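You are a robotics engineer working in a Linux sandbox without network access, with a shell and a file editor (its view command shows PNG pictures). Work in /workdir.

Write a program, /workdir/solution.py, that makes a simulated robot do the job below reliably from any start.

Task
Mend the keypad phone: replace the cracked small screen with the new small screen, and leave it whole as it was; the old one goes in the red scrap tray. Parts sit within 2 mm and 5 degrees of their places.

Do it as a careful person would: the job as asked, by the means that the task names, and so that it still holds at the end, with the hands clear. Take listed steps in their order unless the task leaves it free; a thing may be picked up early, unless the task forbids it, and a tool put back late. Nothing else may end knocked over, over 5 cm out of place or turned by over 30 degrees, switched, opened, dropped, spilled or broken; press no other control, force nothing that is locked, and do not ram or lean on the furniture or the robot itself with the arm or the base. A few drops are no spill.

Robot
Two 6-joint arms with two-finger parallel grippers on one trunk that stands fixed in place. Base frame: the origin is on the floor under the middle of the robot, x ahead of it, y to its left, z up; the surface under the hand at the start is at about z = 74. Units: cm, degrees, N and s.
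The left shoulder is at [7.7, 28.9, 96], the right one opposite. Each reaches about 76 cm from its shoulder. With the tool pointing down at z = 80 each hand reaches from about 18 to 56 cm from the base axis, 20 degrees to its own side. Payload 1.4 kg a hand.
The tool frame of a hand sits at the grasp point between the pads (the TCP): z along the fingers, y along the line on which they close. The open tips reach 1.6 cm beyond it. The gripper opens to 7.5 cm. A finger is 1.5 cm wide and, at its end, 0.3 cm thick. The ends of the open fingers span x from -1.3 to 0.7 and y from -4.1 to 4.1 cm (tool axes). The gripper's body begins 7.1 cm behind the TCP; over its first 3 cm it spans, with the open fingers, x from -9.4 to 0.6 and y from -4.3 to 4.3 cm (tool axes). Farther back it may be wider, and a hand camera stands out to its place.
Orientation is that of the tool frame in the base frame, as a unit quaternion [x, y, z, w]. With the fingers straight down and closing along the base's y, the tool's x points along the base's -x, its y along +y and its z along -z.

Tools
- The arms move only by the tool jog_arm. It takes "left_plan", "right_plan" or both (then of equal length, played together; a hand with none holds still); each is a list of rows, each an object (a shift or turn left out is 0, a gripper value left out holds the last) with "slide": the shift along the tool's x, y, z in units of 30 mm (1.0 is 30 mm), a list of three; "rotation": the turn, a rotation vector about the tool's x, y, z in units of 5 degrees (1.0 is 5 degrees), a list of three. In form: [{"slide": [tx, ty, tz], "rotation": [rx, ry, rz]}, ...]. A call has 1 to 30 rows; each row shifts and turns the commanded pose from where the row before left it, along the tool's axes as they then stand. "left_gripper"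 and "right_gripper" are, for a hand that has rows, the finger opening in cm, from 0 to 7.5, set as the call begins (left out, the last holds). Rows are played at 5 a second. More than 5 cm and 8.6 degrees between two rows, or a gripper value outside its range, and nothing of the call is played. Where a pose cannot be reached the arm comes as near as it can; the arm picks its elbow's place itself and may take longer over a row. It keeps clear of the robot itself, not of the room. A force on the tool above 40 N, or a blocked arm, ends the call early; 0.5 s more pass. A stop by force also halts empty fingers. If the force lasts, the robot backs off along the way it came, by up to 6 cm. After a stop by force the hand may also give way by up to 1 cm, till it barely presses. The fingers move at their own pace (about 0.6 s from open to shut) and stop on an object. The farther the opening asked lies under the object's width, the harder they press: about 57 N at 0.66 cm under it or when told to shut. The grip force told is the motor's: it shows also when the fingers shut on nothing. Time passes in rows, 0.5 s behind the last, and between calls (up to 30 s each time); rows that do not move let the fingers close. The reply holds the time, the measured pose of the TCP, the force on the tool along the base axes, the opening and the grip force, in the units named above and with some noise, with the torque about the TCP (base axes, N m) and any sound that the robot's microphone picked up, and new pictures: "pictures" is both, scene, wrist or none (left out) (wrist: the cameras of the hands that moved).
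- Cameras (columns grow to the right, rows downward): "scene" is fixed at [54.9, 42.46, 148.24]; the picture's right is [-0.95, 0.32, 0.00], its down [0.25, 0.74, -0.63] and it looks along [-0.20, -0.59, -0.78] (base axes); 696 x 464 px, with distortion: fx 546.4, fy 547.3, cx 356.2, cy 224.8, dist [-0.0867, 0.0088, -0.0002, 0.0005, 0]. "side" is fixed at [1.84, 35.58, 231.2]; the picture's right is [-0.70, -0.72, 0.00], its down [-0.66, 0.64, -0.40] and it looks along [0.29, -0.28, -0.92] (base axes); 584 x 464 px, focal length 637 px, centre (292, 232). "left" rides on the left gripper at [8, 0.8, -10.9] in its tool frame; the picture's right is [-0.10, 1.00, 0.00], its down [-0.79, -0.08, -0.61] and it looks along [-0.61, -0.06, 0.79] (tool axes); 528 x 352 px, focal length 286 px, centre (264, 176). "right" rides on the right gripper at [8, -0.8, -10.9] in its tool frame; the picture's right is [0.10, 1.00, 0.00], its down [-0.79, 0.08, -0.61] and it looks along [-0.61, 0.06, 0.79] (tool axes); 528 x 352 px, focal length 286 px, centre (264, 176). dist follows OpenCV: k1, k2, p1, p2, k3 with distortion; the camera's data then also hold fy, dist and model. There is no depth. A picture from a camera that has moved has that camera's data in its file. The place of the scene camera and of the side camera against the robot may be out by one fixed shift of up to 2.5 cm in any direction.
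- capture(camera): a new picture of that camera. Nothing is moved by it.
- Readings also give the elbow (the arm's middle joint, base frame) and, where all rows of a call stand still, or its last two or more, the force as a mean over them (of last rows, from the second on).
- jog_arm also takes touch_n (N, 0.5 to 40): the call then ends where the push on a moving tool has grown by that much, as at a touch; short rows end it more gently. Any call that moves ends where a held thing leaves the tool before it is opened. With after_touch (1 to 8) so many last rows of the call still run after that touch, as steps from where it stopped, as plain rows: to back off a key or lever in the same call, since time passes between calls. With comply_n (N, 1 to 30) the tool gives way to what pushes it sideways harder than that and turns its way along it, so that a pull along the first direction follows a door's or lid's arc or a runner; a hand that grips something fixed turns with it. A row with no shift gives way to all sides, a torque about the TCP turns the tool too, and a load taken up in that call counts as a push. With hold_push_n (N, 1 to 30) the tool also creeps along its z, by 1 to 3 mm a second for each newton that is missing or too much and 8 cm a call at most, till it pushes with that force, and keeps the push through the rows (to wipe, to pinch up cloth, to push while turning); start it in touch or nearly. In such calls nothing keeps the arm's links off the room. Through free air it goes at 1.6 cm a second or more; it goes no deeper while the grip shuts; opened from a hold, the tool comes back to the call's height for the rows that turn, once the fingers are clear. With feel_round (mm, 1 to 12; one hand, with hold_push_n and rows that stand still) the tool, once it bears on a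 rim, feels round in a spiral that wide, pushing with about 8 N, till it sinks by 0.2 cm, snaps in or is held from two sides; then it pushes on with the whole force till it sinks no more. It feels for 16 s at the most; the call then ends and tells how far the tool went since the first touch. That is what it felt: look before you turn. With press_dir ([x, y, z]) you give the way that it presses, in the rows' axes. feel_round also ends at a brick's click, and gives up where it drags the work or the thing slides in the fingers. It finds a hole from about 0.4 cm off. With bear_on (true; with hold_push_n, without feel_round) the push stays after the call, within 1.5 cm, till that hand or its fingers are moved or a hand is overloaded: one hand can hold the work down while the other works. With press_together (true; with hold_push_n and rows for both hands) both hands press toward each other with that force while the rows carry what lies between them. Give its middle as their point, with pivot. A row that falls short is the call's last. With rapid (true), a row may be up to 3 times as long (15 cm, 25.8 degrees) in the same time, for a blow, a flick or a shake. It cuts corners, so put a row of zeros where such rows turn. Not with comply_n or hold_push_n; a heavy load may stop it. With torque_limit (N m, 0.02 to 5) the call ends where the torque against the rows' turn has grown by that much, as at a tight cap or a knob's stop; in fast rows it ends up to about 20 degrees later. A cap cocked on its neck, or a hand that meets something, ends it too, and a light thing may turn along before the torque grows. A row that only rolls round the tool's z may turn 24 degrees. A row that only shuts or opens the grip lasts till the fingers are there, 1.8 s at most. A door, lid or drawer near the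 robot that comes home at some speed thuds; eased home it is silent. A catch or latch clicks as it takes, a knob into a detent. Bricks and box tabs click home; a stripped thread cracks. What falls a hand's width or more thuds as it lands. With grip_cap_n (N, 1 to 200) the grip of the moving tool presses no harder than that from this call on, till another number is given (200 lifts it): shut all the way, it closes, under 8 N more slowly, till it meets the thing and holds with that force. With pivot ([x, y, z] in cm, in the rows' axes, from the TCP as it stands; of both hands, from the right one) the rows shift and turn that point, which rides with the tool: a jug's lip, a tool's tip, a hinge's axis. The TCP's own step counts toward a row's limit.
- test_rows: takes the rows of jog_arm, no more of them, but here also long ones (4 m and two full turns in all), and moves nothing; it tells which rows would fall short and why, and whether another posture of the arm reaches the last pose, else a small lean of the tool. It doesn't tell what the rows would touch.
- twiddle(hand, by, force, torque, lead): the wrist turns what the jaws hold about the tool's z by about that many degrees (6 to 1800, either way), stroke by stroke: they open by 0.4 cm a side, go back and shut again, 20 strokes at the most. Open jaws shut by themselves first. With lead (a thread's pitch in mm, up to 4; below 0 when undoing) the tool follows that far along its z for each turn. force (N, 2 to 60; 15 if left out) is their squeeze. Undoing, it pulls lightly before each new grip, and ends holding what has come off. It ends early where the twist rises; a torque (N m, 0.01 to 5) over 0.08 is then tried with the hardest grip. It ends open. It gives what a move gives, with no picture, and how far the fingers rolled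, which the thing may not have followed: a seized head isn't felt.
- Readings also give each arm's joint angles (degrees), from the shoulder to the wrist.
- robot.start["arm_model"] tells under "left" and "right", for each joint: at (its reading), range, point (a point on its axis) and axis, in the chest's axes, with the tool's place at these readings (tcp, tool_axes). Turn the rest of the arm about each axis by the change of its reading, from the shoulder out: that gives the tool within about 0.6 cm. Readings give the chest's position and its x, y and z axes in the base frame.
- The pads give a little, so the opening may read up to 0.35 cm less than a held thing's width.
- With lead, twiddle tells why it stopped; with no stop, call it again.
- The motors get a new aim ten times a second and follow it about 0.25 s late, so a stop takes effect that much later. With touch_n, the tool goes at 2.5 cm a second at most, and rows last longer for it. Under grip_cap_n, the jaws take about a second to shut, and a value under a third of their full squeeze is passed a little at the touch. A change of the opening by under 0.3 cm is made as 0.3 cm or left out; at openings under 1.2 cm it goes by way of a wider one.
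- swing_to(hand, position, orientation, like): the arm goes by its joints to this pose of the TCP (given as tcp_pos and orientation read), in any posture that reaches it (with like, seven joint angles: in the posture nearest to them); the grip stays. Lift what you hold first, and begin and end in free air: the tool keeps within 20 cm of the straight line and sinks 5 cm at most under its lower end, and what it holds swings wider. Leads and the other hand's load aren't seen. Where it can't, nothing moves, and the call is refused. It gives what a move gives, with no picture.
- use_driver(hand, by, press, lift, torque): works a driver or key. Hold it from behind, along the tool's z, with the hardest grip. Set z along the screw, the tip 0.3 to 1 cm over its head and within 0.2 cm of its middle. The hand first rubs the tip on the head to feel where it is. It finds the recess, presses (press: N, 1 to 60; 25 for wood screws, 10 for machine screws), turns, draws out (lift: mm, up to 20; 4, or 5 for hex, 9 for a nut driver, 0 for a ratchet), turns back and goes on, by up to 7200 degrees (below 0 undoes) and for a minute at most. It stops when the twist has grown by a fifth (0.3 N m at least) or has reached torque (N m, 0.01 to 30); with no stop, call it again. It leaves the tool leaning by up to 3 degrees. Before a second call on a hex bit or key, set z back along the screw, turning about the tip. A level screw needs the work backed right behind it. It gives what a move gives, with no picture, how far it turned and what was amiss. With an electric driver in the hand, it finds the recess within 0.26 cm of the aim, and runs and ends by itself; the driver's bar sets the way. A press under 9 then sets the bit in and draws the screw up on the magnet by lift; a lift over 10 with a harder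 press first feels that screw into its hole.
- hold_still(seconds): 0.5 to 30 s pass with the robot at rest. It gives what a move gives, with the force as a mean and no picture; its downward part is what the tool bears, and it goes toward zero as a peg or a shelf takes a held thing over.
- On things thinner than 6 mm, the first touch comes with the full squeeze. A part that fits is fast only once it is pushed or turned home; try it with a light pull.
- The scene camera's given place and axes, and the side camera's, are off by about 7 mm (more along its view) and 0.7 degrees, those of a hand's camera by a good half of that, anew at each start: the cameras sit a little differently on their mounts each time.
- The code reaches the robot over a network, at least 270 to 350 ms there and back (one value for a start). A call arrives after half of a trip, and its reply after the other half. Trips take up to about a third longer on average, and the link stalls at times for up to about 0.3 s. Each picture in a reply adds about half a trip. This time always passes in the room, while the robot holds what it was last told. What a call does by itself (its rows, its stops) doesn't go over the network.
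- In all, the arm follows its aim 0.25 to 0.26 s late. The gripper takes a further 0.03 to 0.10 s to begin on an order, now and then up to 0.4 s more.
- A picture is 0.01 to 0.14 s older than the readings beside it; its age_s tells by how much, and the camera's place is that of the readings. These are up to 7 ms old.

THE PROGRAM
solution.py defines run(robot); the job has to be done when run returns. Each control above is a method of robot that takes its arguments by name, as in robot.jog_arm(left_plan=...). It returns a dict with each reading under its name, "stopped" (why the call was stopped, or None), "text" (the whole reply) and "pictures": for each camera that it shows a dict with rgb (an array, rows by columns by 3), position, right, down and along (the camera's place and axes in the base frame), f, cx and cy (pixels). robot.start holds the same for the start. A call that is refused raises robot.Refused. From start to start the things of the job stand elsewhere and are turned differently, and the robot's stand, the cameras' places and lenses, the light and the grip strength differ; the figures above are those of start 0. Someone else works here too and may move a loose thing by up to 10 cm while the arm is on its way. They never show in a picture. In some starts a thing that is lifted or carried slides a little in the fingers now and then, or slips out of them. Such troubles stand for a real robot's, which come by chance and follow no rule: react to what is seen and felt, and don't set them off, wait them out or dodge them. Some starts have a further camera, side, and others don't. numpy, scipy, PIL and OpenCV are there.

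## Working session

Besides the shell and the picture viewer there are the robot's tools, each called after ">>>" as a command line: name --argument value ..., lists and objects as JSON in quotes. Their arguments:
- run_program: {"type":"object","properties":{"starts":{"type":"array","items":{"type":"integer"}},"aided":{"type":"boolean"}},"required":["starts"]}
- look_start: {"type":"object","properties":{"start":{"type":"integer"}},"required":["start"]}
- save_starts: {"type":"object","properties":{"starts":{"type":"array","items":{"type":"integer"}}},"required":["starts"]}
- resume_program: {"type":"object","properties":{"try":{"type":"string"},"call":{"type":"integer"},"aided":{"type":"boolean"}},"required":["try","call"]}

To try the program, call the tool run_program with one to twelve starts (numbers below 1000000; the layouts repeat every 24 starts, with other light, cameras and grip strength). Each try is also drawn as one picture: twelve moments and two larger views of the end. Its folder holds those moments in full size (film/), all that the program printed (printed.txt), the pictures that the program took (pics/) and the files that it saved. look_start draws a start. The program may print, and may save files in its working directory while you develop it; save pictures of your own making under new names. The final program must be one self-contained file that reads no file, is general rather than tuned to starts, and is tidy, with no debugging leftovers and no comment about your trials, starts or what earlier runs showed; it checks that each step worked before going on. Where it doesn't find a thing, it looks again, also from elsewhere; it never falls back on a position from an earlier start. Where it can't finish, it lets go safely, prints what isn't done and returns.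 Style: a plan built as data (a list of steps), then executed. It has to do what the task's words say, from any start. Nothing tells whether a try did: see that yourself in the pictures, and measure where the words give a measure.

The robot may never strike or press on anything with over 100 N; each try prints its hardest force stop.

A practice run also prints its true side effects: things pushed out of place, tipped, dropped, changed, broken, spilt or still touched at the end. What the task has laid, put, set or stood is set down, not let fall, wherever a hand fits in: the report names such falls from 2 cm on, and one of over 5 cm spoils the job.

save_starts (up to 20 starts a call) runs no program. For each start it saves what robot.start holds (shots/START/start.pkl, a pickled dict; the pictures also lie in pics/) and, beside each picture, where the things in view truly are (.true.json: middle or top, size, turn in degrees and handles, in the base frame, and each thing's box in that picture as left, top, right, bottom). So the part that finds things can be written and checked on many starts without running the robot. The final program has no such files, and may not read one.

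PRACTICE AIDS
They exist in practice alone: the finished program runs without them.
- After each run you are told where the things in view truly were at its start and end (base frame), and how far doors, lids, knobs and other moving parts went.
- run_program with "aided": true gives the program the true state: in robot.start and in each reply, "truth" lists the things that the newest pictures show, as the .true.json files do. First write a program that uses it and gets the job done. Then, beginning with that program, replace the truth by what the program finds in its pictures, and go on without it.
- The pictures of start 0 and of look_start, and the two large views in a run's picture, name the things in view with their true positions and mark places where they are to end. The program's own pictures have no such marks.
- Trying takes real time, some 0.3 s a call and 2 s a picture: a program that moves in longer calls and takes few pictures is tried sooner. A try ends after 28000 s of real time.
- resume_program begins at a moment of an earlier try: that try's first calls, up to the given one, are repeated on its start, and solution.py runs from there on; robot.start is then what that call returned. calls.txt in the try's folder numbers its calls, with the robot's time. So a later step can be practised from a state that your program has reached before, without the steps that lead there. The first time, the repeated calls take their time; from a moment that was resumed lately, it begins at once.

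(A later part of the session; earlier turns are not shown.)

```bash
cd /workdir && cat src/e_job*
```

```text
# ---------------------------------------------------------------- the job

GOOD_FIT, SURE_FIT = 0.55, 0.85  # shares of a model's edges that are met in a picture
# How far a thing may be from where it is expected.
JUST_SEEN = spread(0.03, 0.03, 0.01, 0.03, 0.03, 0.1)
NEAR_SEAT = spread(0.2, 0.2, 0.2, 2, 2, 2)
LEFT_THERE = spread(1, 1, 0.03, 0.05, 0.05, 3)
ANYWHERE = spread(2, 2, 1, 8, 8, 8)
HELD_FAST = spread(0.06, 0.04, 0.06, 0.2, 0.6, 0.2)
HAS_SLID = spread(0.5, 0.1, 0.5, 3, 8, 3)
# Searches round an expected pose: how many pixels aside, with which turns, and at which scales.
YAWS, SCALES = (-8, -4, 0, 4, 8), (0.88, 0.94, 1, 1.06, 1.12)
SMALL_SCAN = 8, [(0, 0, 0)], [1]
WIDE_SCAN = 36, [(0, 0, yaw) for yaw in YAWS], SCALES
TILT_SCAN = 36, [(*lean, yaw) for lean in ((0, 0), (-15, 0), (15, 0), (0, -12), (0, 12)) for yaw in YAWS], SCALES
CLEAR_RANGE = 32  # from farther off, one part is too easily taken for another
FREE_HEIGHT = TABLE + 7
AT_EASE = 50  # degrees of elbow bend
TRIES = 8


class Thing:
    """Something on the bench; `levels` are the heights over the bench at which it is sought."""

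    def __init__(self, name, model, levels=(0,)):
        self.name, self.model, self.levels = name, model, levels
        self.place, self.seen_by, self.lost = None, None, False
        self.twins, self.decoys = [], []

    def covers(self, points, margin=0.0):
        return (np.abs(apply(inv(self.place), points)[..., :2]) < self.model.extent() + margin).all(-1)

    def missing(self):
        """Mark the thing as one to look for, and return the trouble to raise."""
        self.lost = True
        return Trouble(f"the {self.name} is not where it was")


class Part(Thing):
    """A part of the phone. `seat` is its pose in the clamp: from `entry` over it the part begins to slide in, and
    `clearance` over it it is free to move across. `grip` is the pose of the fingertips on it, give or take
    `leeway` in height. While a hand is its `holder`, `held` is its pose in that hand's tip frame."""

    def __init__(self, name, model, seat, entry, clearance, grip, leeway, width, squeeze, seated=True):
        super().__init__(name, model, levels=(0, 1.2, 2.5, 3.5))
        self.seat, self.entry, self.clearance = seat, entry, clearance
        self.grip, self.leeway, self.width, self.squeeze = grip, leeway, width, squeeze
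        self.seated, self.holder, self.held = seated, None, None


SCREEN = dict(seat=flat(2.6, 0, 2.5), entry=0.15, clearance=1.0,
              grip=flat(-0.4, 0, 0.24), leeway=0.13, width=3.1, squeeze=35)
CARRIER = dict(seat=flat(-0.03, 0, 2.5), entry=0.25, clearance=1.3,
               grip=flat(-0.8, 0, 0.37), leeway=0.06, width=4.0, squeeze=FULL_SQUEEZE)
COVER = dict(seat=up(2.45), entry=0.4, clearance=1.8,
             grip=flat(-0.4, 0, 0.52), leeway=0.14, width=4.7, squeeze=45)


class Job:
    def __init__(self, robot):
        self.hands = [Hand(robot, side) for side in ("left", "right")]
        self.worker, self.active = self.hands[0], list(self.hands)
        self.bare = np.zeros(BENCH.shape[:2], bool)
        self.clamp, self.tray = Thing("phone", clamp_model()), Thing("scrap tray", tray_model())
        self.parts = {
            "old": Part("cracked screen", screen_model(CRACKED_GLASS), **SCREEN),
            "new": Part("new screen", screen_model(GOOD_GLASS), **SCREEN, seated=False),
            "carrier": Part("carrier", carrier_model(), **CARRIER),
            "cover": Part("cover", cover_model(), **COVER),
        }
        old, new = self.parts["old"], self.parts["new"]
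        old.twins, new.twins = [new], [old]
        new.model.rows = old.model.rows  # what is learnt of one screen's edges holds for both
        self.things = self.clamp, self.tray, *self.parts.values()

    def hands_from(self, first):
        return sorted(self.hands, key=lambda hand: hand is not first)

    # ---- seeing

    def update_places(self):
        for part in self.parts.values():
            if part.holder:
                part.place = part.holder.tip() @ part.held
            elif part.seated and self.clamp.place is not None:
                part.place = self.clamp.place @ part.seat

    def seat_error(self, part):
        return to_vector(inv(self.clamp.place @ part.seat) @ part.place)

    def fits(self, hand, view, thing, doubt, scan=SMALL_SCAN, unsure=None):
        """Fit a thing in the picture near its known place; tells whether it is there.
        The phone is fitted with the parts that sit in it, but for one whose seating is unsure."""
        self.update_places()
        model = Model().add(thing.model, (0, 0, 0))
        for part in self.parts.values():
            if part.seated and thing is self.clamp:
                model.add(part.model, part.seat[:3, 3], edges=part is not unsure)
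        held = [(part.model, inv(hand.camera()) @ part.place) for part in self.parts.values() if part.holder]
        place, share = hand.sight(view, model, thing.place, doubt, held, scan)
        if share > GOOD_FIT:
            self.update_places()
            thing.place, thing.seen_by = place, hand
        return share > GOOD_FIT

    def see(self, hand, view, thing, *args, **options):
        if not self.fits(hand, view, thing, *args, **options):
            raise thing.missing()

    def see_held(self, hand, part):
        """Measure how the part sits in the fingers, where it may have slid. Returns the picture,
        or None if the part cannot be made out in it."""
        if hand.width < part.width - 1:
            raise Trouble(f"the {part.name} has left the fingers")
        view = hand.look()
        expected = inv(hand.mount) @ TIP @ part.held
        fits = [view.refine(part.model, expected, expected, HELD_FAST, reaches=(4, 3, 2, 2))]
        if quality(fits[0]) < 0.7:
            guesses = (view.scan(part.model, expected @ pose(R=turn("y", pitch)), 24) for pitch in (0, -6, 6, -14, 14))
            fits += [view.refine(part.model, guess, expected, HAS_SLID) for guess in guesses]
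        T, _, share = max(fits, key=lambda fit: quality(fit) + 0.2 * (fit is fits[0] and quality(fit) > GOOD_FIT))
        if share < GOOD_FIT:
            return None
        part.held = inv(TIP) @ hand.mount @ T
        return view

    def may_lie_at(self, thing, points):
        """A thing is not sought where its twin lies, or where something else has been mistaken for it.
        Nor is a screen sought on the phone while the keypad, which looks much like one, sits in it."""
        taken = thing.decoys + [twin.place for twin in thing.twins if twin.place is not None]
        free = np.all([norm(points[..., :2] - place[:2, 3], axis=-1) > 4.5 for place in taken], axis=0)
        return free & ~self.clamp.covers(points) if thing.twins and self.parts["carrier"].seated else free

    def spot_in(self, hand, view, thing):
        """Search the whole picture for a thing by its colours; returns a rough place or None."""
        allowed = self.may_lie_at(thing, BENCH)
        hits = (view.search(hand.camera(), thing.model, TABLE + level, allowed) for level in thing.levels)
        place, score = max(hits, key=quality)
        return place if score > 0.3 else None

    def identify(self, hand, view, thing, framed):
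        """Confirm a thing by its edges where its colours show, and measure how it lies.
        At least the share `framed` of it has to be within the picture."""
        before = thing.place, thing.seen_by, hand.errors, hand.doubt
        thing.place, loose = self.spot_in(hand, view, thing), isinstance(thing, Part)
        doubt, scan = (ANYWHERE, TILT_SCAN) if loose else (4 * LEFT_THERE, WIDE_SCAN)
        near = thing.place is not None and (not loose or norm((thing.place - hand.camera())[:3, 3]) < CLEAR_RANGE)
        found = (near and self.fits(hand, view, thing, doubt, scan) and self.may_lie_at(thing, thing.place[:3, 3])
                 and view.frames(apply(inv(hand.camera()) @ thing.place, thing.model.at)).mean() >= framed)
        if found and loose and tilt_of(thing.place) < 3:
            thing.place = levelled(thing.place, thing.place[2, 3])
            found = self.fits(hand, view, thing, LEFT_THERE + spread(0, 0, 0.5, 0, 0, 0))
        if not found:
            thing.place, thing.seen_by, hand.errors, hand.doubt = before
        return found

    def home_in(self, hand, view, thing):
        """Go up to where a thing's colours show in this picture and identify it, if need be from higher up."""
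        for higher, framed in (0, 0.8), (4, 0.8), (6, 0.65):
            rough = view and self.spot_in(hand, view, thing)
            if rough is None:
                return False
            view = self.look_at(hand, rough, 3 + 1.1 * thing.model.extent()[0] + higher)
            if view and self.identify(hand, view, thing, framed):
                return True
        thing.decoys.append(rough)
        return False

    def find(self, thing, first):
        """Look for a thing: near where it was, then all over the bench, and with either hand."""
        for hand in self.hands_from(first):
            stations = [] if thing.place is None else [(levelled(thing.place, TABLE), height) for height in (12, 18)]
            stations += [(flat(x, hand.sign * y, TABLE), 19) for x, y in ((50, 12), (50, 30), (37, 4), (39, 22))]
            found = any(self.home_in(hand, self.look_at(hand, *station), thing) for station in stations)
            thing.decoys.clear()
            if found:
                thing.lost = False
                return
        raise Trouble(f"the {thing.name} is not to be seen")

    def locate(self, hand, thing):
        """Each arm's readings err in their own way, so a hand has to have seen for itself what it works on."""
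        if thing.seen_by is not hand:
            self.find(thing, hand)

    def look_at(self, hand, target, height, opening=OPEN):
        """A picture from this height over the target, or from as near there as the arm gets."""
        viewpoint = hand.viewpoint(target, max(height, FREE_HEIGHT - target[2, 3]))
        if viewpoint is None:
            return None
        self.take_turn(hand)
        with suppress(Trouble):
            hand.travel(viewpoint, FREE_HEIGHT, grip=opening)
        return hand.look()

    def map_bench(self, hand, near):
        """Note where the mat is bare around this point."""
        if view := self.look_at(hand, flat(*near, TABLE), 17, opening=1.5):
            like = view.from_above(hand.camera(), MAT, TABLE, np.nan)
            self.bare = np.where(np.isnan(like), self.bare, like > 0.25)

    def free_spot(self, part, near, *ways):
        """The place on the bare mat, closest to `near`, at which each of these hands can take its grip on the part."""
        bare = self.bare.copy()
        for thing in self.things:
            if thing is not part and thing.place is not None:
                bare &= ~thing.covers(BENCH + (0, 0, TABLE), 0.5)
        size = 2 * ((part.model.extent() + (1.0, 2.0)) / CELL).astype(int) + 1
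        spots = BENCH[cv2.blur(np.float32(bare), tuple(size[::-1]), borderType=cv2.BORDER_CONSTANT) > 0.99][::7]
        for x, y, _ in spots[np.argsort(norm(spots[:, :2] - near, axis=1))][:300]:
            places = [flat(x + ahead, y, TABLE) for ahead in (-1, 1)]
            if all(hand.ease(*(places @ grip)) > AT_EASE + 10 for hand, grip in ways):
                return flat(x, y, TABLE)
        raise Trouble(f"there is no free place for the {part.name}")

    # ---- handling

    def take_turn(self, hand):
        """Move the other hand out of the way."""
        for other in self.active:
            if other is not hand:
                other.travel(flat(28, other.sign * 28, TABLE + 20), FREE_HEIGHT)
        self.active = [hand]

    def see_part(self, hand, part, *args, **options):
        """Measure a part that is about to be taken; a seated one is measured by way of the phone."""
        view = hand.look()
        self.see(hand, view, self.clamp if part.seated else part, *args, **options)
        self.update_places()
        return view

    def reach_round(self, hand, part, grip):
        """Bring the open fingers down on both sides of the part. Returns the last picture."""
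        for count in range(8):
            hand.go(up(0.4) @ part.place @ grip, part.place @ grip, step=0.4)
            view = self.see_part(hand, part, JUST_SEEN, unsure=part)
            miss = (inv(part.place @ grip) @ hand.tip())[:3, 3]
            if (np.abs(miss) < (0.4, 0.25, part.leeway)).all():
                return view
            if count % 2 and miss[2] > (0.3 if count == 1 else part.leeway):
                # A finger stands on a neighbour: ease that away, and come down with a narrower opening.
                if not part.seated:
                    hand.grip(min(part.width + 2.6, OPEN))
                hand.go(up(1.5) @ part.place @ grip, step=0.6)
                hand.go(up(1.2) @ part.place @ grip, grip=part.width + 0.6)
                self.see_part(hand, part, JUST_SEEN)
        raise Trouble(f"the fingers do not get round the {part.name}")

    def pick(self, hand, part, grip):
        """Close the fingers on the part's sides, just over the phone's rim if it sits in it, and lift it."""
        self.locate(hand, self.clamp if part.seated else part)
        self.update_places()
        self.take_turn(hand)
        opening = part.width + 1.1
        hand.travel(up(3.5) @ part.place @ grip, FREE_HEIGHT, grip=opening)
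        self.see_part(hand, part, LEFT_THERE + NEAR_SEAT * (tilt_of(part.place) > 2), WIDE_SCAN)
        hand.go(up(1.2) @ part.place @ grip, step=0.6)
        self.see_part(hand, part, JUST_SEEN)
        for _ in range(5):
            view = self.reach_round(hand, part, grip)
            if part.seated and part.twins:  # it shows how its twin has to look in this seat
                view.learn(part.model, inv(hand.camera()) @ part.place)
            hand.grip(0, grip_cap_n=part.squeeze)
            if abs(hand.width - part.width) < 0.15:
                break
            grip = up(0.04 if hand.width > part.width else -0.04) @ grip
            hand.grip(opening)
        else:
            raise Trouble(f"the fingers get no hold of the {part.name}")
        start, seated = hand.tip(), part.seated
        part.holder, part.held, part.seated = hand, inv(start) @ part.place, False
        hand.go(up(part.clearance) @ start, step=0.4, pressing=True)
        if (hand.tip() - start)[2, 3] < 0.45 * part.clearance:  # the fingers have caught what lies under it too
            hand.go(start, step=0.4, pressing=True)
            self.let_go(hand, part, 0, 1.1)
            part.seated, part.grip = seated, up(part.leeway / 2) @ part.grip
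            raise Trouble(f"the {part.name} does not come free")
        self.see_held(hand, part)

    def carry(self, hand, part, goal):
        """Take the held part across, just high enough to clear the phone, to a pose."""
        tip = goal @ inv(part.held)
        hand.travel(tip, TABLE + part.seat[2, 3] + part.clearance + (tip - goal)[2, 3])
        return self.see_held(hand, part)

    def let_go(self, hand, part, relief, gap):
        """Take the push off the part, open the fingers by `gap`, and lift them clear."""
        hand.go(up(relief) @ hand.tip(), pressing=True)
        part.place, part.holder = hand.tip() @ part.held, None
        hand.grip(part.width + gap)
        with suppress(Trouble):  # the robot may stop here, taking the part that stays behind for a lost one
            hand.go(up(1.0) @ hand.tip(), step=0.8)
        hand.go(up(2.5) @ hand.tip(), step=0.8)

    def set_down(self, hand, part, spot):
        """Lower the held part till it touches, let go, and see where it has come to lie."""
        if not hand.ease(spot @ inv(part.held), up(3) @ spot @ inv(part.held)):
            part.held = inv(part.grip)
        self.carry(hand, part, up(1.5) @ spot)
        for touch in 4, 6, 9:  # the joints' friction may be mistaken for a light touch
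            hand.go(up(-0.9) @ spot @ inv(part.held), step=0.2, pressing=True, touch_n=touch)
            self.see_held(hand, part)
            self.update_places()
            if part.place[2, 3] < spot[2, 3] + 0.5:
                break
        if part.place[2, 3] > spot[2, 3] + 1.1:
            self.bare &= ~part.covers(BENCH + (0, 0, TABLE))
            raise Trouble(f"something is in the way of the {part.name}")
        self.let_go(hand, part, 0.15, 1.0)
        part.place = levelled(part.place, spot[2, 3])
        self.see(hand, hand.look(), part, LEFT_THERE + spread(0, 0, 0.1, 0, 0, 0), WIDE_SCAN)

    def fetch(self, hand, part):
        """Get a part into this hand. If it lies out of easy reach, it is first moved to the middle
        of the bench, with the other hand or with a steeper or flatter grip."""

        def ease(way):
            helper, grip = way
            return min(helper.ease(part.place @ grip, up(3.5) @ part.place @ grip), AT_EASE)

        self.update_places()
        grips = [part.grip @ pose(R=turn("y", lean)) for lean in (0, 22, -15, 30)]
        ways = [(helper, grip) for grip in grips for helper in self.hands_from(hand)]
        helper, grip = (self.worker, part.grip) if part.seated else max(ways, key=ease)
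        if helper is not hand or not np.allclose(grip, part.grip):
            near = (36, 0) if helper is not hand else (36, hand.sign * 12)
            self.map_bench(helper, near)
            spot = self.free_spot(part, near, (hand, part.grip), (helper, grip))
            self.pick(helper, part, grip)
            self.set_down(helper, part, spot)
        self.pick(hand, part, part.grip)

    def insert(self, hand, part):
        """Line the held part up over its seat, press it in, and try again a little aside if it catches on a rim."""

        def measure(view, *args):
            if view is None:
                raise Trouble(f"the {part.name} has turned in the fingers")
            self.see(hand, view, self.clamp, *args)
            return self.seat_error(part)

        def move(*offsets, **options):
            hand.go(*(self.clamp.place @ part.seat @ offset @ inv(part.held) for offset in offsets), **options)
            return measure(self.see_held(hand, part), JUST_SEEN)

        beside = flat(-1, 5.5 * hand.sign, part.clearance)
        measure(self.carry(hand, part, self.clamp.place @ part.seat @ beside), LEFT_THERE, WIDE_SCAN)
        move(up(part.clearance), step=0.8)
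        for count, aside in enumerate((0, 0, -0.08, 0.08, 0, -0.14, 0.14, 0)):
            inside = part.entry * (0.5 + 0.05 * count)
            for _ in range(6):
                miss = move(flat(aside, 0, part.entry + 0.25), step=0.3)
                if norm(miss[:2] - (aside, 0)) < 0.07 and abs(miss[5]) < 0.7:
                    break
            miss = move(flat(aside, 0, -0.25), step=0.12, pressing=True)
            if miss[2] >= inside and norm(miss[:2]) < 0.12:
                miss = move(flat(aside, 0, -0.55), step=0.12, pressing=True)
            if miss[2] < inside:
                return
        raise Trouble(f"the {part.name} does not go into its seat")

    def check_seat(self, hand, part, height):
        """See that the part sits in its place, no more than `height` too high."""
        view = hand.look()
        self.see(hand, view, self.clamp, JUST_SEEN, unsure=part)
        self.update_places()
        part.seated = False
        self.see(hand, view, part, NEAR_SEAT)
        miss = self.seat_error(part)
        part.seated = bool(norm(miss[:2]) < 0.15 and miss[2] < part.entry * 0.6 and norm(miss[3:]) < 2.5)
        if not part.seated or miss[2] > height:
            raise Trouble(f"the {part.name} does not sit right")

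    def regroup(self):
        """After a trouble: empty the hands, and look for what has been lost sight of."""
        self.update_places()
        for part in self.parts.values():
            if hand := part.holder:
                hand.play([STILL] * 4)
                if hand.width < part.width - 1:
                    part.holder, part.lost = None, True
                else:
                    self.set_down(hand, part, self.free_spot(part, (36, hand.sign * 8), (hand, part.grip)))
        for thing in self.things:
            if thing.lost:
                self.find(thing, self.active[0])

    def retire(self):
        """Put down what is still held, and take both hands clear."""
        for part in self.parts.values():
            if hand := part.holder:
                hand.play(hand.rows_to(up(-4) @ hand.tip(), 0.2) if hand.ease(up(-4) @ hand.tip()) else [], touch_n=4)
                hand.grip(part.width + 1.2)
        with suppress(Trouble):
            self.take_turn(None)

    # ---- the steps of the plan; each does what is still to be done of it

    def survey(self):
        """Find the things, and give the work on the phone to the hand that reaches it better."""
        ease = {}
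        for hand, thing in zip(self.hands, (self.parts["new"], self.tray)):
            self.find(self.clamp, hand)
            ease[hand] = hand.ease(self.clamp.place @ self.parts["new"].seat)
            self.find(thing, hand)
        self.worker = max(ease, key=ease.get)

    def put_aside(self, name):
        """Take a part off the phone and lay it on the mat."""
        part, near = self.parts[name], (36, self.worker.sign * 14)
        if part.seated or self.clamp.covers(part.place[:3, 3], 3.0):
            self.locate(self.worker, self.clamp)
            self.map_bench(self.worker, near)
            spot = self.free_spot(part, near, (self.worker, part.grip))
            self.fetch(self.worker, part)
            self.set_down(self.worker, part, spot)

    def scrap(self, name):
        """Lay a part in the scrap tray."""
        part, tray = self.parts[name], self.tray

        def over_tray(hand, height):
            return flat(*tray.place[:2, 3], TABLE + height, np.clip(hand.bearing(tray.place), -45, 45))

        if part.seated or not tray.covers(part.place[:3, 3], -3.0):
            hand = max(self.hands_from(self.worker), key=lambda hand: min(hand.ease(over_tray(hand, 3.5)), AT_EASE))
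            self.locate(hand, tray)
            self.fetch(hand, part)
            view = self.carry(hand, part, over_tray(hand, 3.5)) or hand.look()
            if not (self.fits(hand, view, tray, LEFT_THERE, WIDE_SCAN) or self.identify(hand, view, tray, 0.4)):
                raise tray.missing()
            self.set_down(hand, part, over_tray(hand, 0.4))
        if not tray.covers(part.place[:3, 3], -3.0):
            raise Trouble(f"the {part.name} is not in the {tray.name}")

    def recheck_scrap(self, name):
        """Look at the tray afresh, and put the part back in it if it has been moved out."""
        for thing in self.tray, self.parts[name]:
            self.find(thing, self.tray.seen_by)
        self.scrap(name)

    def fit(self, name):
        """Put a part in its seat in the phone."""
        part, hand = self.parts[name], self.worker
        if not part.seated:
            self.locate(hand, self.clamp)
            self.fetch(hand, part)
            self.insert(hand, part)
            self.let_go(hand, part, 0.05, 0.5)
            part.seated = True
            self.check_seat(hand, part, part.entry)

    def snap_shut(self, name):
        """Press the part home with shut fingers, on the bridge between its windows, and see that it is flush."""
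        part, hand = self.parts[name], self.worker
        self.fit(name)
        bridge = part.seat @ flat(0.15, 0, 1.1)
        self.take_turn(hand)
        hand.travel(up(2.5) @ self.clamp.place @ bridge, FREE_HEIGHT, grip=0)
        hand.grip(0)
        self.see(hand, hand.look(), self.clamp, LEFT_THERE, WIDE_SCAN, unsure=part)
        for lift in 0.8, 0.3:
            hand.go(up(lift) @ self.clamp.place @ bridge, step=0.4)
            self.see(hand, hand.look(), self.clamp, JUST_SEEN, unsure=part)
        for push in 18, 22, 26, 30:
            hand.play([STILL] * 5, hold_push_n=push, press_dir=list(hand.tool()[:3, :3].T @ (0, 0, -1.0)))
            if "snap" in hand.reply["text"]:
                break
        for lift in 2.5, 2.0:
            hand.go(up(lift) @ self.clamp.place @ bridge, step=0.6)
        hand.grip(OPEN)
        self.check_seat(hand, part, 0.06)


PLAN = [
    ("find the phone, the scrap tray and the new screen", Job.survey),
    ("take the cover off", Job.put_aside, "cover"),
    ("take the carrier off with the keypad on it", Job.put_aside, "carrier"),
    ("put the cracked screen in the scrap tray", Job.scrap, "old"),
    ("fit the new screen", Job.fit, "new"),
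    ("put the carrier and the keypad back", Job.fit, "carrier"),
    ("put the cover back", Job.fit, "cover"),
    ("press the cover home", Job.snap_shut, "cover"),
    ("see that the cracked screen is still in the scrap tray", Job.recheck_scrap, "old"),
]


def attempt(job, title, step, *arguments):
    """Do one step of the plan, regrouping after each trouble; tells whether it got done."""
    for _ in range(TRIES):
        try:
            job.regroup()
            step(job, *arguments)
            return True
        except Trouble as trouble:
            print(f"{title}: {trouble}")
    return False


def run(robot):
    job, steps = Job(robot), list(PLAN)
    while steps and attempt(job, *steps[0]):
        steps.pop(0)
    job.retire()
    print("Not done: " + "; ".join(title for title, *_ in steps) if steps else "The phone is mended.")
```

```bash
cd /workdir && cat src/a_geom.py src/c_hand.py src/d_models.py
```

```text
"""Replace the cracked screen of a keypad phone; PLAN, at the end, lists the steps.

Each thing is found by its colours in a hand camera's picture, and measured by fitting an outline model to its edges.
The arms' readings are too rough for this work, so every grip and every insertion is lined up by sight.
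"""

from contextlib import suppress

import cv2
import numpy as np
from numpy.linalg import inv, norm
from scipy.ndimage import gaussian_filter1d
from scipy.spatial.transform import Rotation

# ---------------------------------------------------------------- geometry (cm, degrees)


def turn(axis, degrees):
    return Rotation.from_euler(axis, degrees, degrees=True).as_matrix()


def pose(p=(0, 0, 0), R=np.eye(3)):
    T = np.eye(4)
    T[:3, :3], T[:3, 3] = R, p
    return T


def flat(x, y, z, yaw=0.0):
    """A level pose."""
    return pose((x, y, z), turn("z", yaw))


def up(height):
    return pose((0, 0, height))


def yaw_of(T):
    return np.degrees(np.arctan2(T[1, 0], T[0, 0]))


def tilt_of(T):
    return np.degrees(np.arccos(min(T[2, 2], 1.0)))


def levelled(T, z):
    return flat(T[0, 3], T[1, 3], z, yaw_of(T))


def apply(T, points):
    return points @ T[:3, :3].T + T[:3, 3]


def to_pose(v):
    """The pose of a shift and a rotation vector."""
    return pose(v[:3], Rotation.from_rotvec(v[3:], degrees=True).as_matrix())


def to_vector(T):
    return np.r_[T[:3, 3], Rotation.from_matrix(T[:3, :3]).as_rotvec(degrees=True)]


def spread(*sigmas):
    return np.diag(np.square(sigmas))


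class Chain:
    """Forward and inverse kinematics of one arm, from the robot's own arm model."""

    def __init__(self, start, side):
        model = start["arm_model"][side]
        used = norm(model["axis"], axis=1) > 0.5
        chest = pose(start["chest position"], Rotation.from_matrix(np.transpose(start["chest axes"])).as_matrix())
        axes = np.array(model["axis"])[used] @ chest[:3, :3].T
        self.axes = axes / norm(axes, axis=1, keepdims=True)
        self.points = apply(chest, np.array(model["point"])[used])
        self.home, self.limits = np.array(model["at"])[used], np.array(model["range"])[used]
        self.tool = chest @ pose(model["tcp"], Rotation.from_matrix(np.transpose(model["tool_axes"])).as_matrix())

    def forward(self, q, about=None):
        """The tool pose, and the joints' effect on the point `about` (the TCP if left out)."""
        T, axes, points = np.eye(4), [], []
        turns = Rotation.from_rotvec(self.axes * (q - self.home)[:, None], degrees=True).as_matrix()
        for axis, point, R in zip(self.axes, self.points, turns):
            axes.append(T[:3, :3] @ axis)
            points.append(apply(T, point))
            T = T @ pose(point - R @ point, R)
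        T = T @ self.tool
        arms = (T[:3, 3] if about is None else about) - np.array(points)
        return T, np.vstack([np.radians(np.cross(axes, arms)).T, np.transpose(axes)])

    def inverse(self, goal, q):
        """Joint angles for a tool pose, found from q on; None if there are none."""
        for _ in range(50):
            T, J = self.forward(q)
            error = np.r_[goal[:3, 3] - T[:3, 3], to_vector(goal @ inv(T))[3:]]
            if np.abs(error).max() < 1e-3:
                return q
            step = np.linalg.solve(J.T @ J + 1e-5 * np.eye(6), J.T @ error)
            q = q + step * min(1.0, 15 / np.abs(step).max())
            q[2] = max(q[2], 16.0)
        return None


# ---------------------------------------------------------------- one arm with its camera

# The corners of one finger's outline and of the palm behind it, in the tool's frame with the gripper shut.
FINGER = [(0.513, 1.359, -2.6), (0.513, 0.739, -1.124), (0.513, 0.261, 1.543),
          (0.513, -0.012, 1.543), (-0.779, -0.015, 1.543), (-3.767, 0.107, -2.0)]
PALM = [(-3.0, 0.1, -7.0), (0.5, 4.5, -7.0), (0.5, 3.2, -5.2)]
PITCH = 23.0
# The "tip" frame lies between the fingertips' lowest corners. It is level, with x ahead, when the
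# tool leans outward by PITCH, which is what lets the arms reach the phone with a bent elbow.
TIP = pose((FINGER[3][0], 0, FINGER[3][2]), (turn("y", -PITCH) @ np.diag([-1.0, 1.0, -1.0])).T)
CAMERA_BACK = np.array([12.0, 0, -11.0])  # in the tool's frame
# What has to be kept clear of the robot itself.
BODY_CORNER = 16.5, 86.0  # the camera stays ahead of this x or over this z,
SHOULDER_RADIUS = 7.5  # and this far from the shoulder;
NEAREST = 21.5  # the TCP stays ahead of this x
OPEN, FULL_SQUEEZE = 7.5, 200
STILL = {"slide": [0, 0, 0]}


def jaw(corners, side, width):
    """These corners on one of the two jaws, at this opening."""
    return (np.array(corners) + [0, width / 2, 0]) * [1, side, 1]


def fingers_model(width):
    model = Model(pitch=0.1)
    for side in (-1, 1):
        corners = jaw(FINGER, side, width)
        outwards = (0, side, 0), (0, side, 0), (1, 0, 0), (0, -side, 0), (0, -side, 0)
        for a, b, outward, spare in zip(corners, corners[1:], outwards, (0.08, 0.1, 0.4, 0.18, 0.05)):
            model.line(a + spare * (b - a), b - spare * (b - a), outward, DARK)
    return model


class Trouble(Exception):
    """An action did not have the result that it should have had."""


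class Hand:
    """Moves a hand by true poses. Its readings are corrected by a Kalman filter over six joint
    errors and a shift of the base, which learns from the things that the hand's camera sees."""

    def __init__(self, robot, side):
        self.robot, self.side, self.chain = robot, side, Chain(robot.start, side)
        self.sign = 1 if side == "left" else -1
        self.q = self.chain.home
        self.errors, self.doubt = np.zeros(9), spread(2, 2, 3, 3, 1.2, 1.2, 2.5, 2.5, 0.3)
        self.note(robot.start)
        self.command = self.read
        self.calibrate(View(robot.start["pictures"][side]))

    def calibrate(self, view):
        """Find where the camera truly sits, from the fingers in its picture."""
        model, stated = fingers_model(self.width), inv(view.stated) @ self.read
        T = stated.copy()
        T[:3, 3] = view.scan(model, stated, 22, scales=(0.94, 0.97, 1, 1.03, 1.06))[:3, 3]
        doubt = spread(0.5, 0.5, 0.5, 0.15, 0.15, 0.15)
        T = view.refine(model, T, stated, doubt, reaches=(10, 8, 6, 4, 3, 2, 2))[0]
        self.mount, self.stated_tool = inv(T), stated

    def note(self, reply):
        """Take over a reply's readings. The joints' errors grow less certain as they move."""
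        side = self.side
        self.reply, self.width = reply, reply[side + "_width"]
        self.read = pose(reply[side + "_tcp_pos"], Rotation.from_quat(reply[side + "_orientation"]).as_matrix())
        q = self.chain.inverse(self.read, self.q)
        if q is not None:
            travel = np.abs(q - self.q)
            slack = np.minimum(travel, [0.12, 0.04, 0.04, 0.04, 0.06, 0.06]) + 0.01 * travel + 0.01
            self.doubt, self.q = self.doubt + spread(*slack, 0, 0, 0), q

    def tool(self):
        return pose(self.errors[6:]) @ self.chain.forward(self.q + self.errors[:6])[0]

    def tip(self):
        return self.tool() @ TIP

    def camera(self):
        return self.tool() @ self.mount

    def joints_for(self, tip):
        """The joint readings at which the tip has this pose; None if the arm cannot take it with ease."""
        q = self.chain.inverse(pose(-self.errors[6:]) @ tip @ inv(TIP), self.q + self.errors[:6])
        if q is None:
            return None
        q, (low, high) = q - self.errors[:6], self.chain.limits.T
        tool = self.chain.forward(q)[0]
        camera = apply(tool, CAMERA_BACK)
        clear = (tool[0, 3] > NEAREST and (camera[::2] > BODY_CORNER).any()
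                 and norm(camera - self.chain.points[0]) > SHOULDER_RADIUS)
        return q if clear and 20 < q[2] < 165 and ((low + 2 < q) & (q < high - 2)).all() else None

    def ease(self, *tips):
        """The least elbow bend over these poses; 0 if one is out of reach."""
        return min(0 if q is None else q[2] for q in map(self.joints_for, tips))

    def bearing(self, place):
        """The direction of a place from the shoulder."""
        x, y = place[:2, 3] - self.errors[6:8] - self.chain.points[0, :2]
        return np.degrees(np.arctan2(y, x))

    def viewpoint(self, place, height):
        """A pose from which this place shows above the fingers in the picture; None if there is none.
        A place close to the robot is seen more steeply, and a distant one from farther back."""
        centre = flat(*place[:3, 3], np.clip(self.bearing(place), -50, 50))
        poses = (centre @ pose(R=turn("y", lean)) @ flat(4.1 - 0.9 * height - back, 0, height)
                 for lean, back in ((0, 0), (18, 0), (32, 0), (0, 3), (0, 6), (0, 9)))
        return next((T for T in poses if self.ease(T) > 40), None)

    def rows_to(self, tip, step):
        """Rows from the commanded pose to this one. They start and end gently, or the soft arm would swing."""
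        goal = self.chain.forward(self.joints_for(tip))[0]
        shift, swing = goal[:3, 3] - self.command[:3, 3], to_vector(inv(self.command) @ goal)[3:]
        count = int(np.ceil(max(norm(shift) / step, norm(swing) / 5, 1e-6)))
        marks, rows = (1 - np.cos(np.linspace(0, np.pi, count + 1))) / 2, []
        for done, share in zip(marks, np.diff(marks)):
            axes = self.command[:3, :3] @ Rotation.from_rotvec(swing * done, degrees=True).as_matrix()
            rows.append({"slide": list(axes.T @ shift * share / 3), "rotation": list(swing * share / 5)})
        self.command = goal
        return rows

    def play(self, rows, grip=None, **options):
        """Play rows; tells why they ended early, if they did."""
        if grip is not None:
            options[self.side + "_gripper"] = float(grip)
        for first in range(0, len(rows), 30):
            try:
                self.note(self.robot.jog_arm(**{self.side + "_plan": rows[first:first + 30]}, **options))
                ended = self.reply["stopped"] or "out of reach" in self.reply["text"] and "out of reach"
            except self.robot.Refused as refusal:
                ended = str(refusal)
            if ended or "hold_push_n" in options:
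                self.command = self.read
            if ended:
                return ended
        return None

    def go(self, *tips, step=2.0, pressing=False, **options):
        """Move the tip through these poses, by about `step` a row. In free air, the arm's
        falling short of its command is learnt and made up for in the next move."""
        if not self.ease(*tips):
            raise Trouble(f"the {self.side} hand cannot reach there")
        ended = self.play([row for tip in tips for row in self.rows_to(tip, step)], **options)
        short = to_vector(inv(self.command) @ self.read)
        if not pressing:
            self.command = self.command @ to_pose(short * (0.4 if norm(short[:3]) < 0.5 else 1.0))
        if ended and "robot's body" in self.reply["text"]:  # step away, or the next move would be cut short too
            self.play([{"slide": list(self.read[:3, :3].T @ (1.0, 0, 0.3))}])
            self.command = self.read
        if ended and not ("touch_n" in options and "as was asked" in ended):
            raise Trouble(f"the {self.side} hand was stopped: {ended}")

    def travel(self, tip, height, **options):
        """Go to a pose with the tip no lower than `height` while it moves across."""
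        self.go(*(up(height - T[2, 3]) @ T for T in (self.tip(), tip) if T[2, 3] < height), tip, **options)

    def grip(self, width, **options):
        self.play([STILL] * (7 if width == 0 else 3), grip=width, **options)

    def look(self):
        """A picture taken with the arm at rest, and with the gripper masked out."""
        for _ in range(4):
            view = View(self.robot.capture(camera=self.side)["pictures"][self.side])
            if norm((view.stated @ self.stated_tool - self.read)[:3, 3]) < 0.15:
                break
            self.play([STILL] * 3)
        for side in (-1, 1):
            corners = apply(inv(self.mount), jaw(FINGER + PALM, side, self.width))
            cv2.fillPoly(view.masked, [view.pixels(corners).round().astype(np.int32)], 1)
        view.masked[int(view.pixels(apply(inv(self.mount), np.array([0.5, 0, -5.5])))[1]):] = 1
        view.masked = cv2.dilate(view.masked, np.ones((7, 7), np.uint8))
        return view

    def sight(self, view, model, place, doubt, others, scan):
        """Fit a thing that is believed to lie at `place`. Returns its new place and the share of
        its edges that were met; a good fit also corrects the readings."""
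        J = np.c_[self.chain.forward(self.q + self.errors[:6], place[:3, 3] - self.errors[6:])[1], np.eye(6, 3)]
        effect = -np.vstack([place[:3, :3].T @ J[:3], place[:3, :3].T @ J[3:]])
        total = effect @ self.doubt @ effect.T + doubt
        expected = inv(self.camera()) @ place
        T, left, share = view.refine(model, expected, expected, total, others)
        if share < SURE_FIT:
            guesses = [expected @ flat(lengthwise, 0, 0) for lengthwise in (-0.4, 0.4)]
            guesses.append(view.scan(model, expected, *scan, others=others))
            searched = max((view.refine(model, guess, expected, total, others) for guess in guesses), key=quality)
            if quality(searched) > share + 0.1 * (share > GOOD_FIT):
                T, left, share = searched
        if share > GOOD_FIT:
            gain = self.doubt @ effect.T @ inv(total)
            self.errors = self.errors + gain @ to_vector(inv(expected) @ T)
            self.doubt = self.doubt - gain @ (total - left) @ gain.T
        return self.camera() @ T, share


# ---------------------------------------------------------------- what the things look like
# Each model has its origin under its middle and its x axis toward the phone's screen end.

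WHITE, STEEL, BLACK, BRASS, ORANGE = (215, 215, 210), (150, 150, 145), (42, 42, 44), (130, 98, 22), (220, 162, 90)
COVER_BLUE, TRAY_RED, GOOD_GLASS, CRACKED_GLASS = (48, 64, 120), (172, 62, 56), (70, 103, 128), (68, 72, 80)


def span(half):
    return -half, half


def both_sides(xs, near, far):
    return (xs, (near, far)), (xs, (-far, -near))


def clamp_model():
    """The clamp with the phone's body and board in it."""
    model = Model().box(span(8.5), span(4.5), (0, 1.31), -GREEN, foot="", corner=1.0)
    for xs in (-6.69, -5.7), (5.7, 6.69):
        model.box(xs, span(1.78), (1.31, 2.27), YELLOW, corner=0.2)
    model.box((-8.5, -6.7), span(0.5), (1.3, 2.2))
    model.box(span(5.6), span(2.4), (1.8, 2.4), DARK, top="rl", foot="", corner=0.8)
    model.hole(span(5.27), span(2.06), (2.51, 2.57), GREEN, foot="nrl", corner=0.2)
    model.rect((0.5, 1.05), span(0.82), 2.5, RED, "nrl", corner=0.1)
    for ys in (-1.8, -1.02), (1.02, 1.8):
        model.rect((0.38, 0.5), ys, 2.5, -GREEN, "n", corner=0.1)
    model.patch((108, 108, 110), 1.3, *both_sides(span(8), 3.0, 4.3)).patch(BRASS, 2.0, ((-6.8, -5.8), span(1.7)))
    return model.patch(MAT, 0.6, *both_sides(span(8), 5.0, 5.8))


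def tray_model():
    model = Model(pitch=0.4).box(span(6.5), span(6), (0, 1.1), RED, foot="", corner=1.2)
    model.rect(span(6.35), span(5.84), 0, RED, corner=1.2, kind=FOOT)
    model.outward[:, 2] = -0.15  # the walls flare
    return model.patch(TRAY_RED, 0.8, (span(6.2), span(5.7))).patch(MAT, 0.8, *both_sides(span(6), 6.4, 7.2))


def screen_model(glass):
    model = Model(pitch=0.12).box(span(2.05), span(1.6), (0, 0.48)).rect(span(2.07), span(1.6), 0.48, LIGHT, "nrl")
    model.rect((-1.4, 1.86), span(1.42), 0.48, DARK).rect((-2.0, -1.56), span(0.78), 0.48, YELLOW, corner=0.1)
    model.patch(glass, 0.48, ((-1.2, 1.7), span(1.25))).patch(ORANGE, 0.48, ((-2.0, -1.56), span(0.7)))
    return model.patch(WHITE, 0.48, *both_sides((-2.05, -1.45), 0.9, 1.55))


def keypad_model():
    top = 0.54
    model = Model().box(span(2.3), span(1.8), (0, 0.2)).box(span(2.07), span(1.56), (0, top))
    model.rect(span(2.06), span(1.56), top, LIGHT, "nrl").patch(WHITE, top, ((-2, 0.9), span(1.5)))
    for side, cue, colour in (1, GREEN, (65, 150, 85)), (-1, RED, (185, 55, 50)):
        key = (0.935, 1.47), sorted((side * 0.53, side * 1.56))
        model.rect(*key, top, cue, "nf").patch(colour, top, key)
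        model.line((-1.95, side * 0.527, top), (0.85, side * 0.527, top), (0, 1, 0), DARK, GROOVE)
    for x in -1.337, -0.585, 0.167:
        model.line((x, -1.4, top), (x, 1.4, top), (1, 0, 0), DARK, GROOVE)
    return model


def carrier_model():
    """The steel carrier with the keypad on it."""
    model = Model().box(span(5.45), span(2.15), (0, 0.57)).rect((0.3, 4.92), span(1.46), 0.57, DARK, "frl")
    model.rect((0, 5.27), span(2.045), 0.57, LIGHT - GREEN, "frl", kind=TOP)
    model.rect((-5.05, -0.15), span(1.98), 0.73, DARK, "rl")
    model.line((-5.19, -1.8, 0.57), (-5.19, 1.8, 0.57), (1, 0, 0), LIGHT, GROOVE)
    model.patch(STEEL, 0.57, *both_sides((0.2, 5.1), 1.5, 2.0)).patch(BLACK, 0.7, *both_sides((-5, -0.3), 1.7, 2.0))
    return model.add(keypad_model(), (-2.6, 0, 0.6))


def cover_model():
    model = Model().box(span(5.6), span(2.395), (0, 1.1), BLUE, corner=0.8, bevel=0.16)
    model.rect((0.885, 4.52), span(1.503), 1.1, -BLUE).rect((-4.755, -0.48), span(1.612), 1.1, -BLUE, "nrl")
    model.patch(COVER_BLUE, 1.1, *both_sides(span(5.2), 1.7, 2.3))
    model.patch(COVER_BLUE, 1.1, *((xs, span(2)) for xs in ((-5.5, -4.8), (-0.4, 0.8), (4.6, 5.5))))
    for gap in [((-4.5, -1.2), span(1.2))], [((1.2, 4.0), span(1.2))], both_sides(span(5), 3.0, 3.6):
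        model.patch(COVER_BLUE, 1.1, *gap, absent=True)
    return model
```

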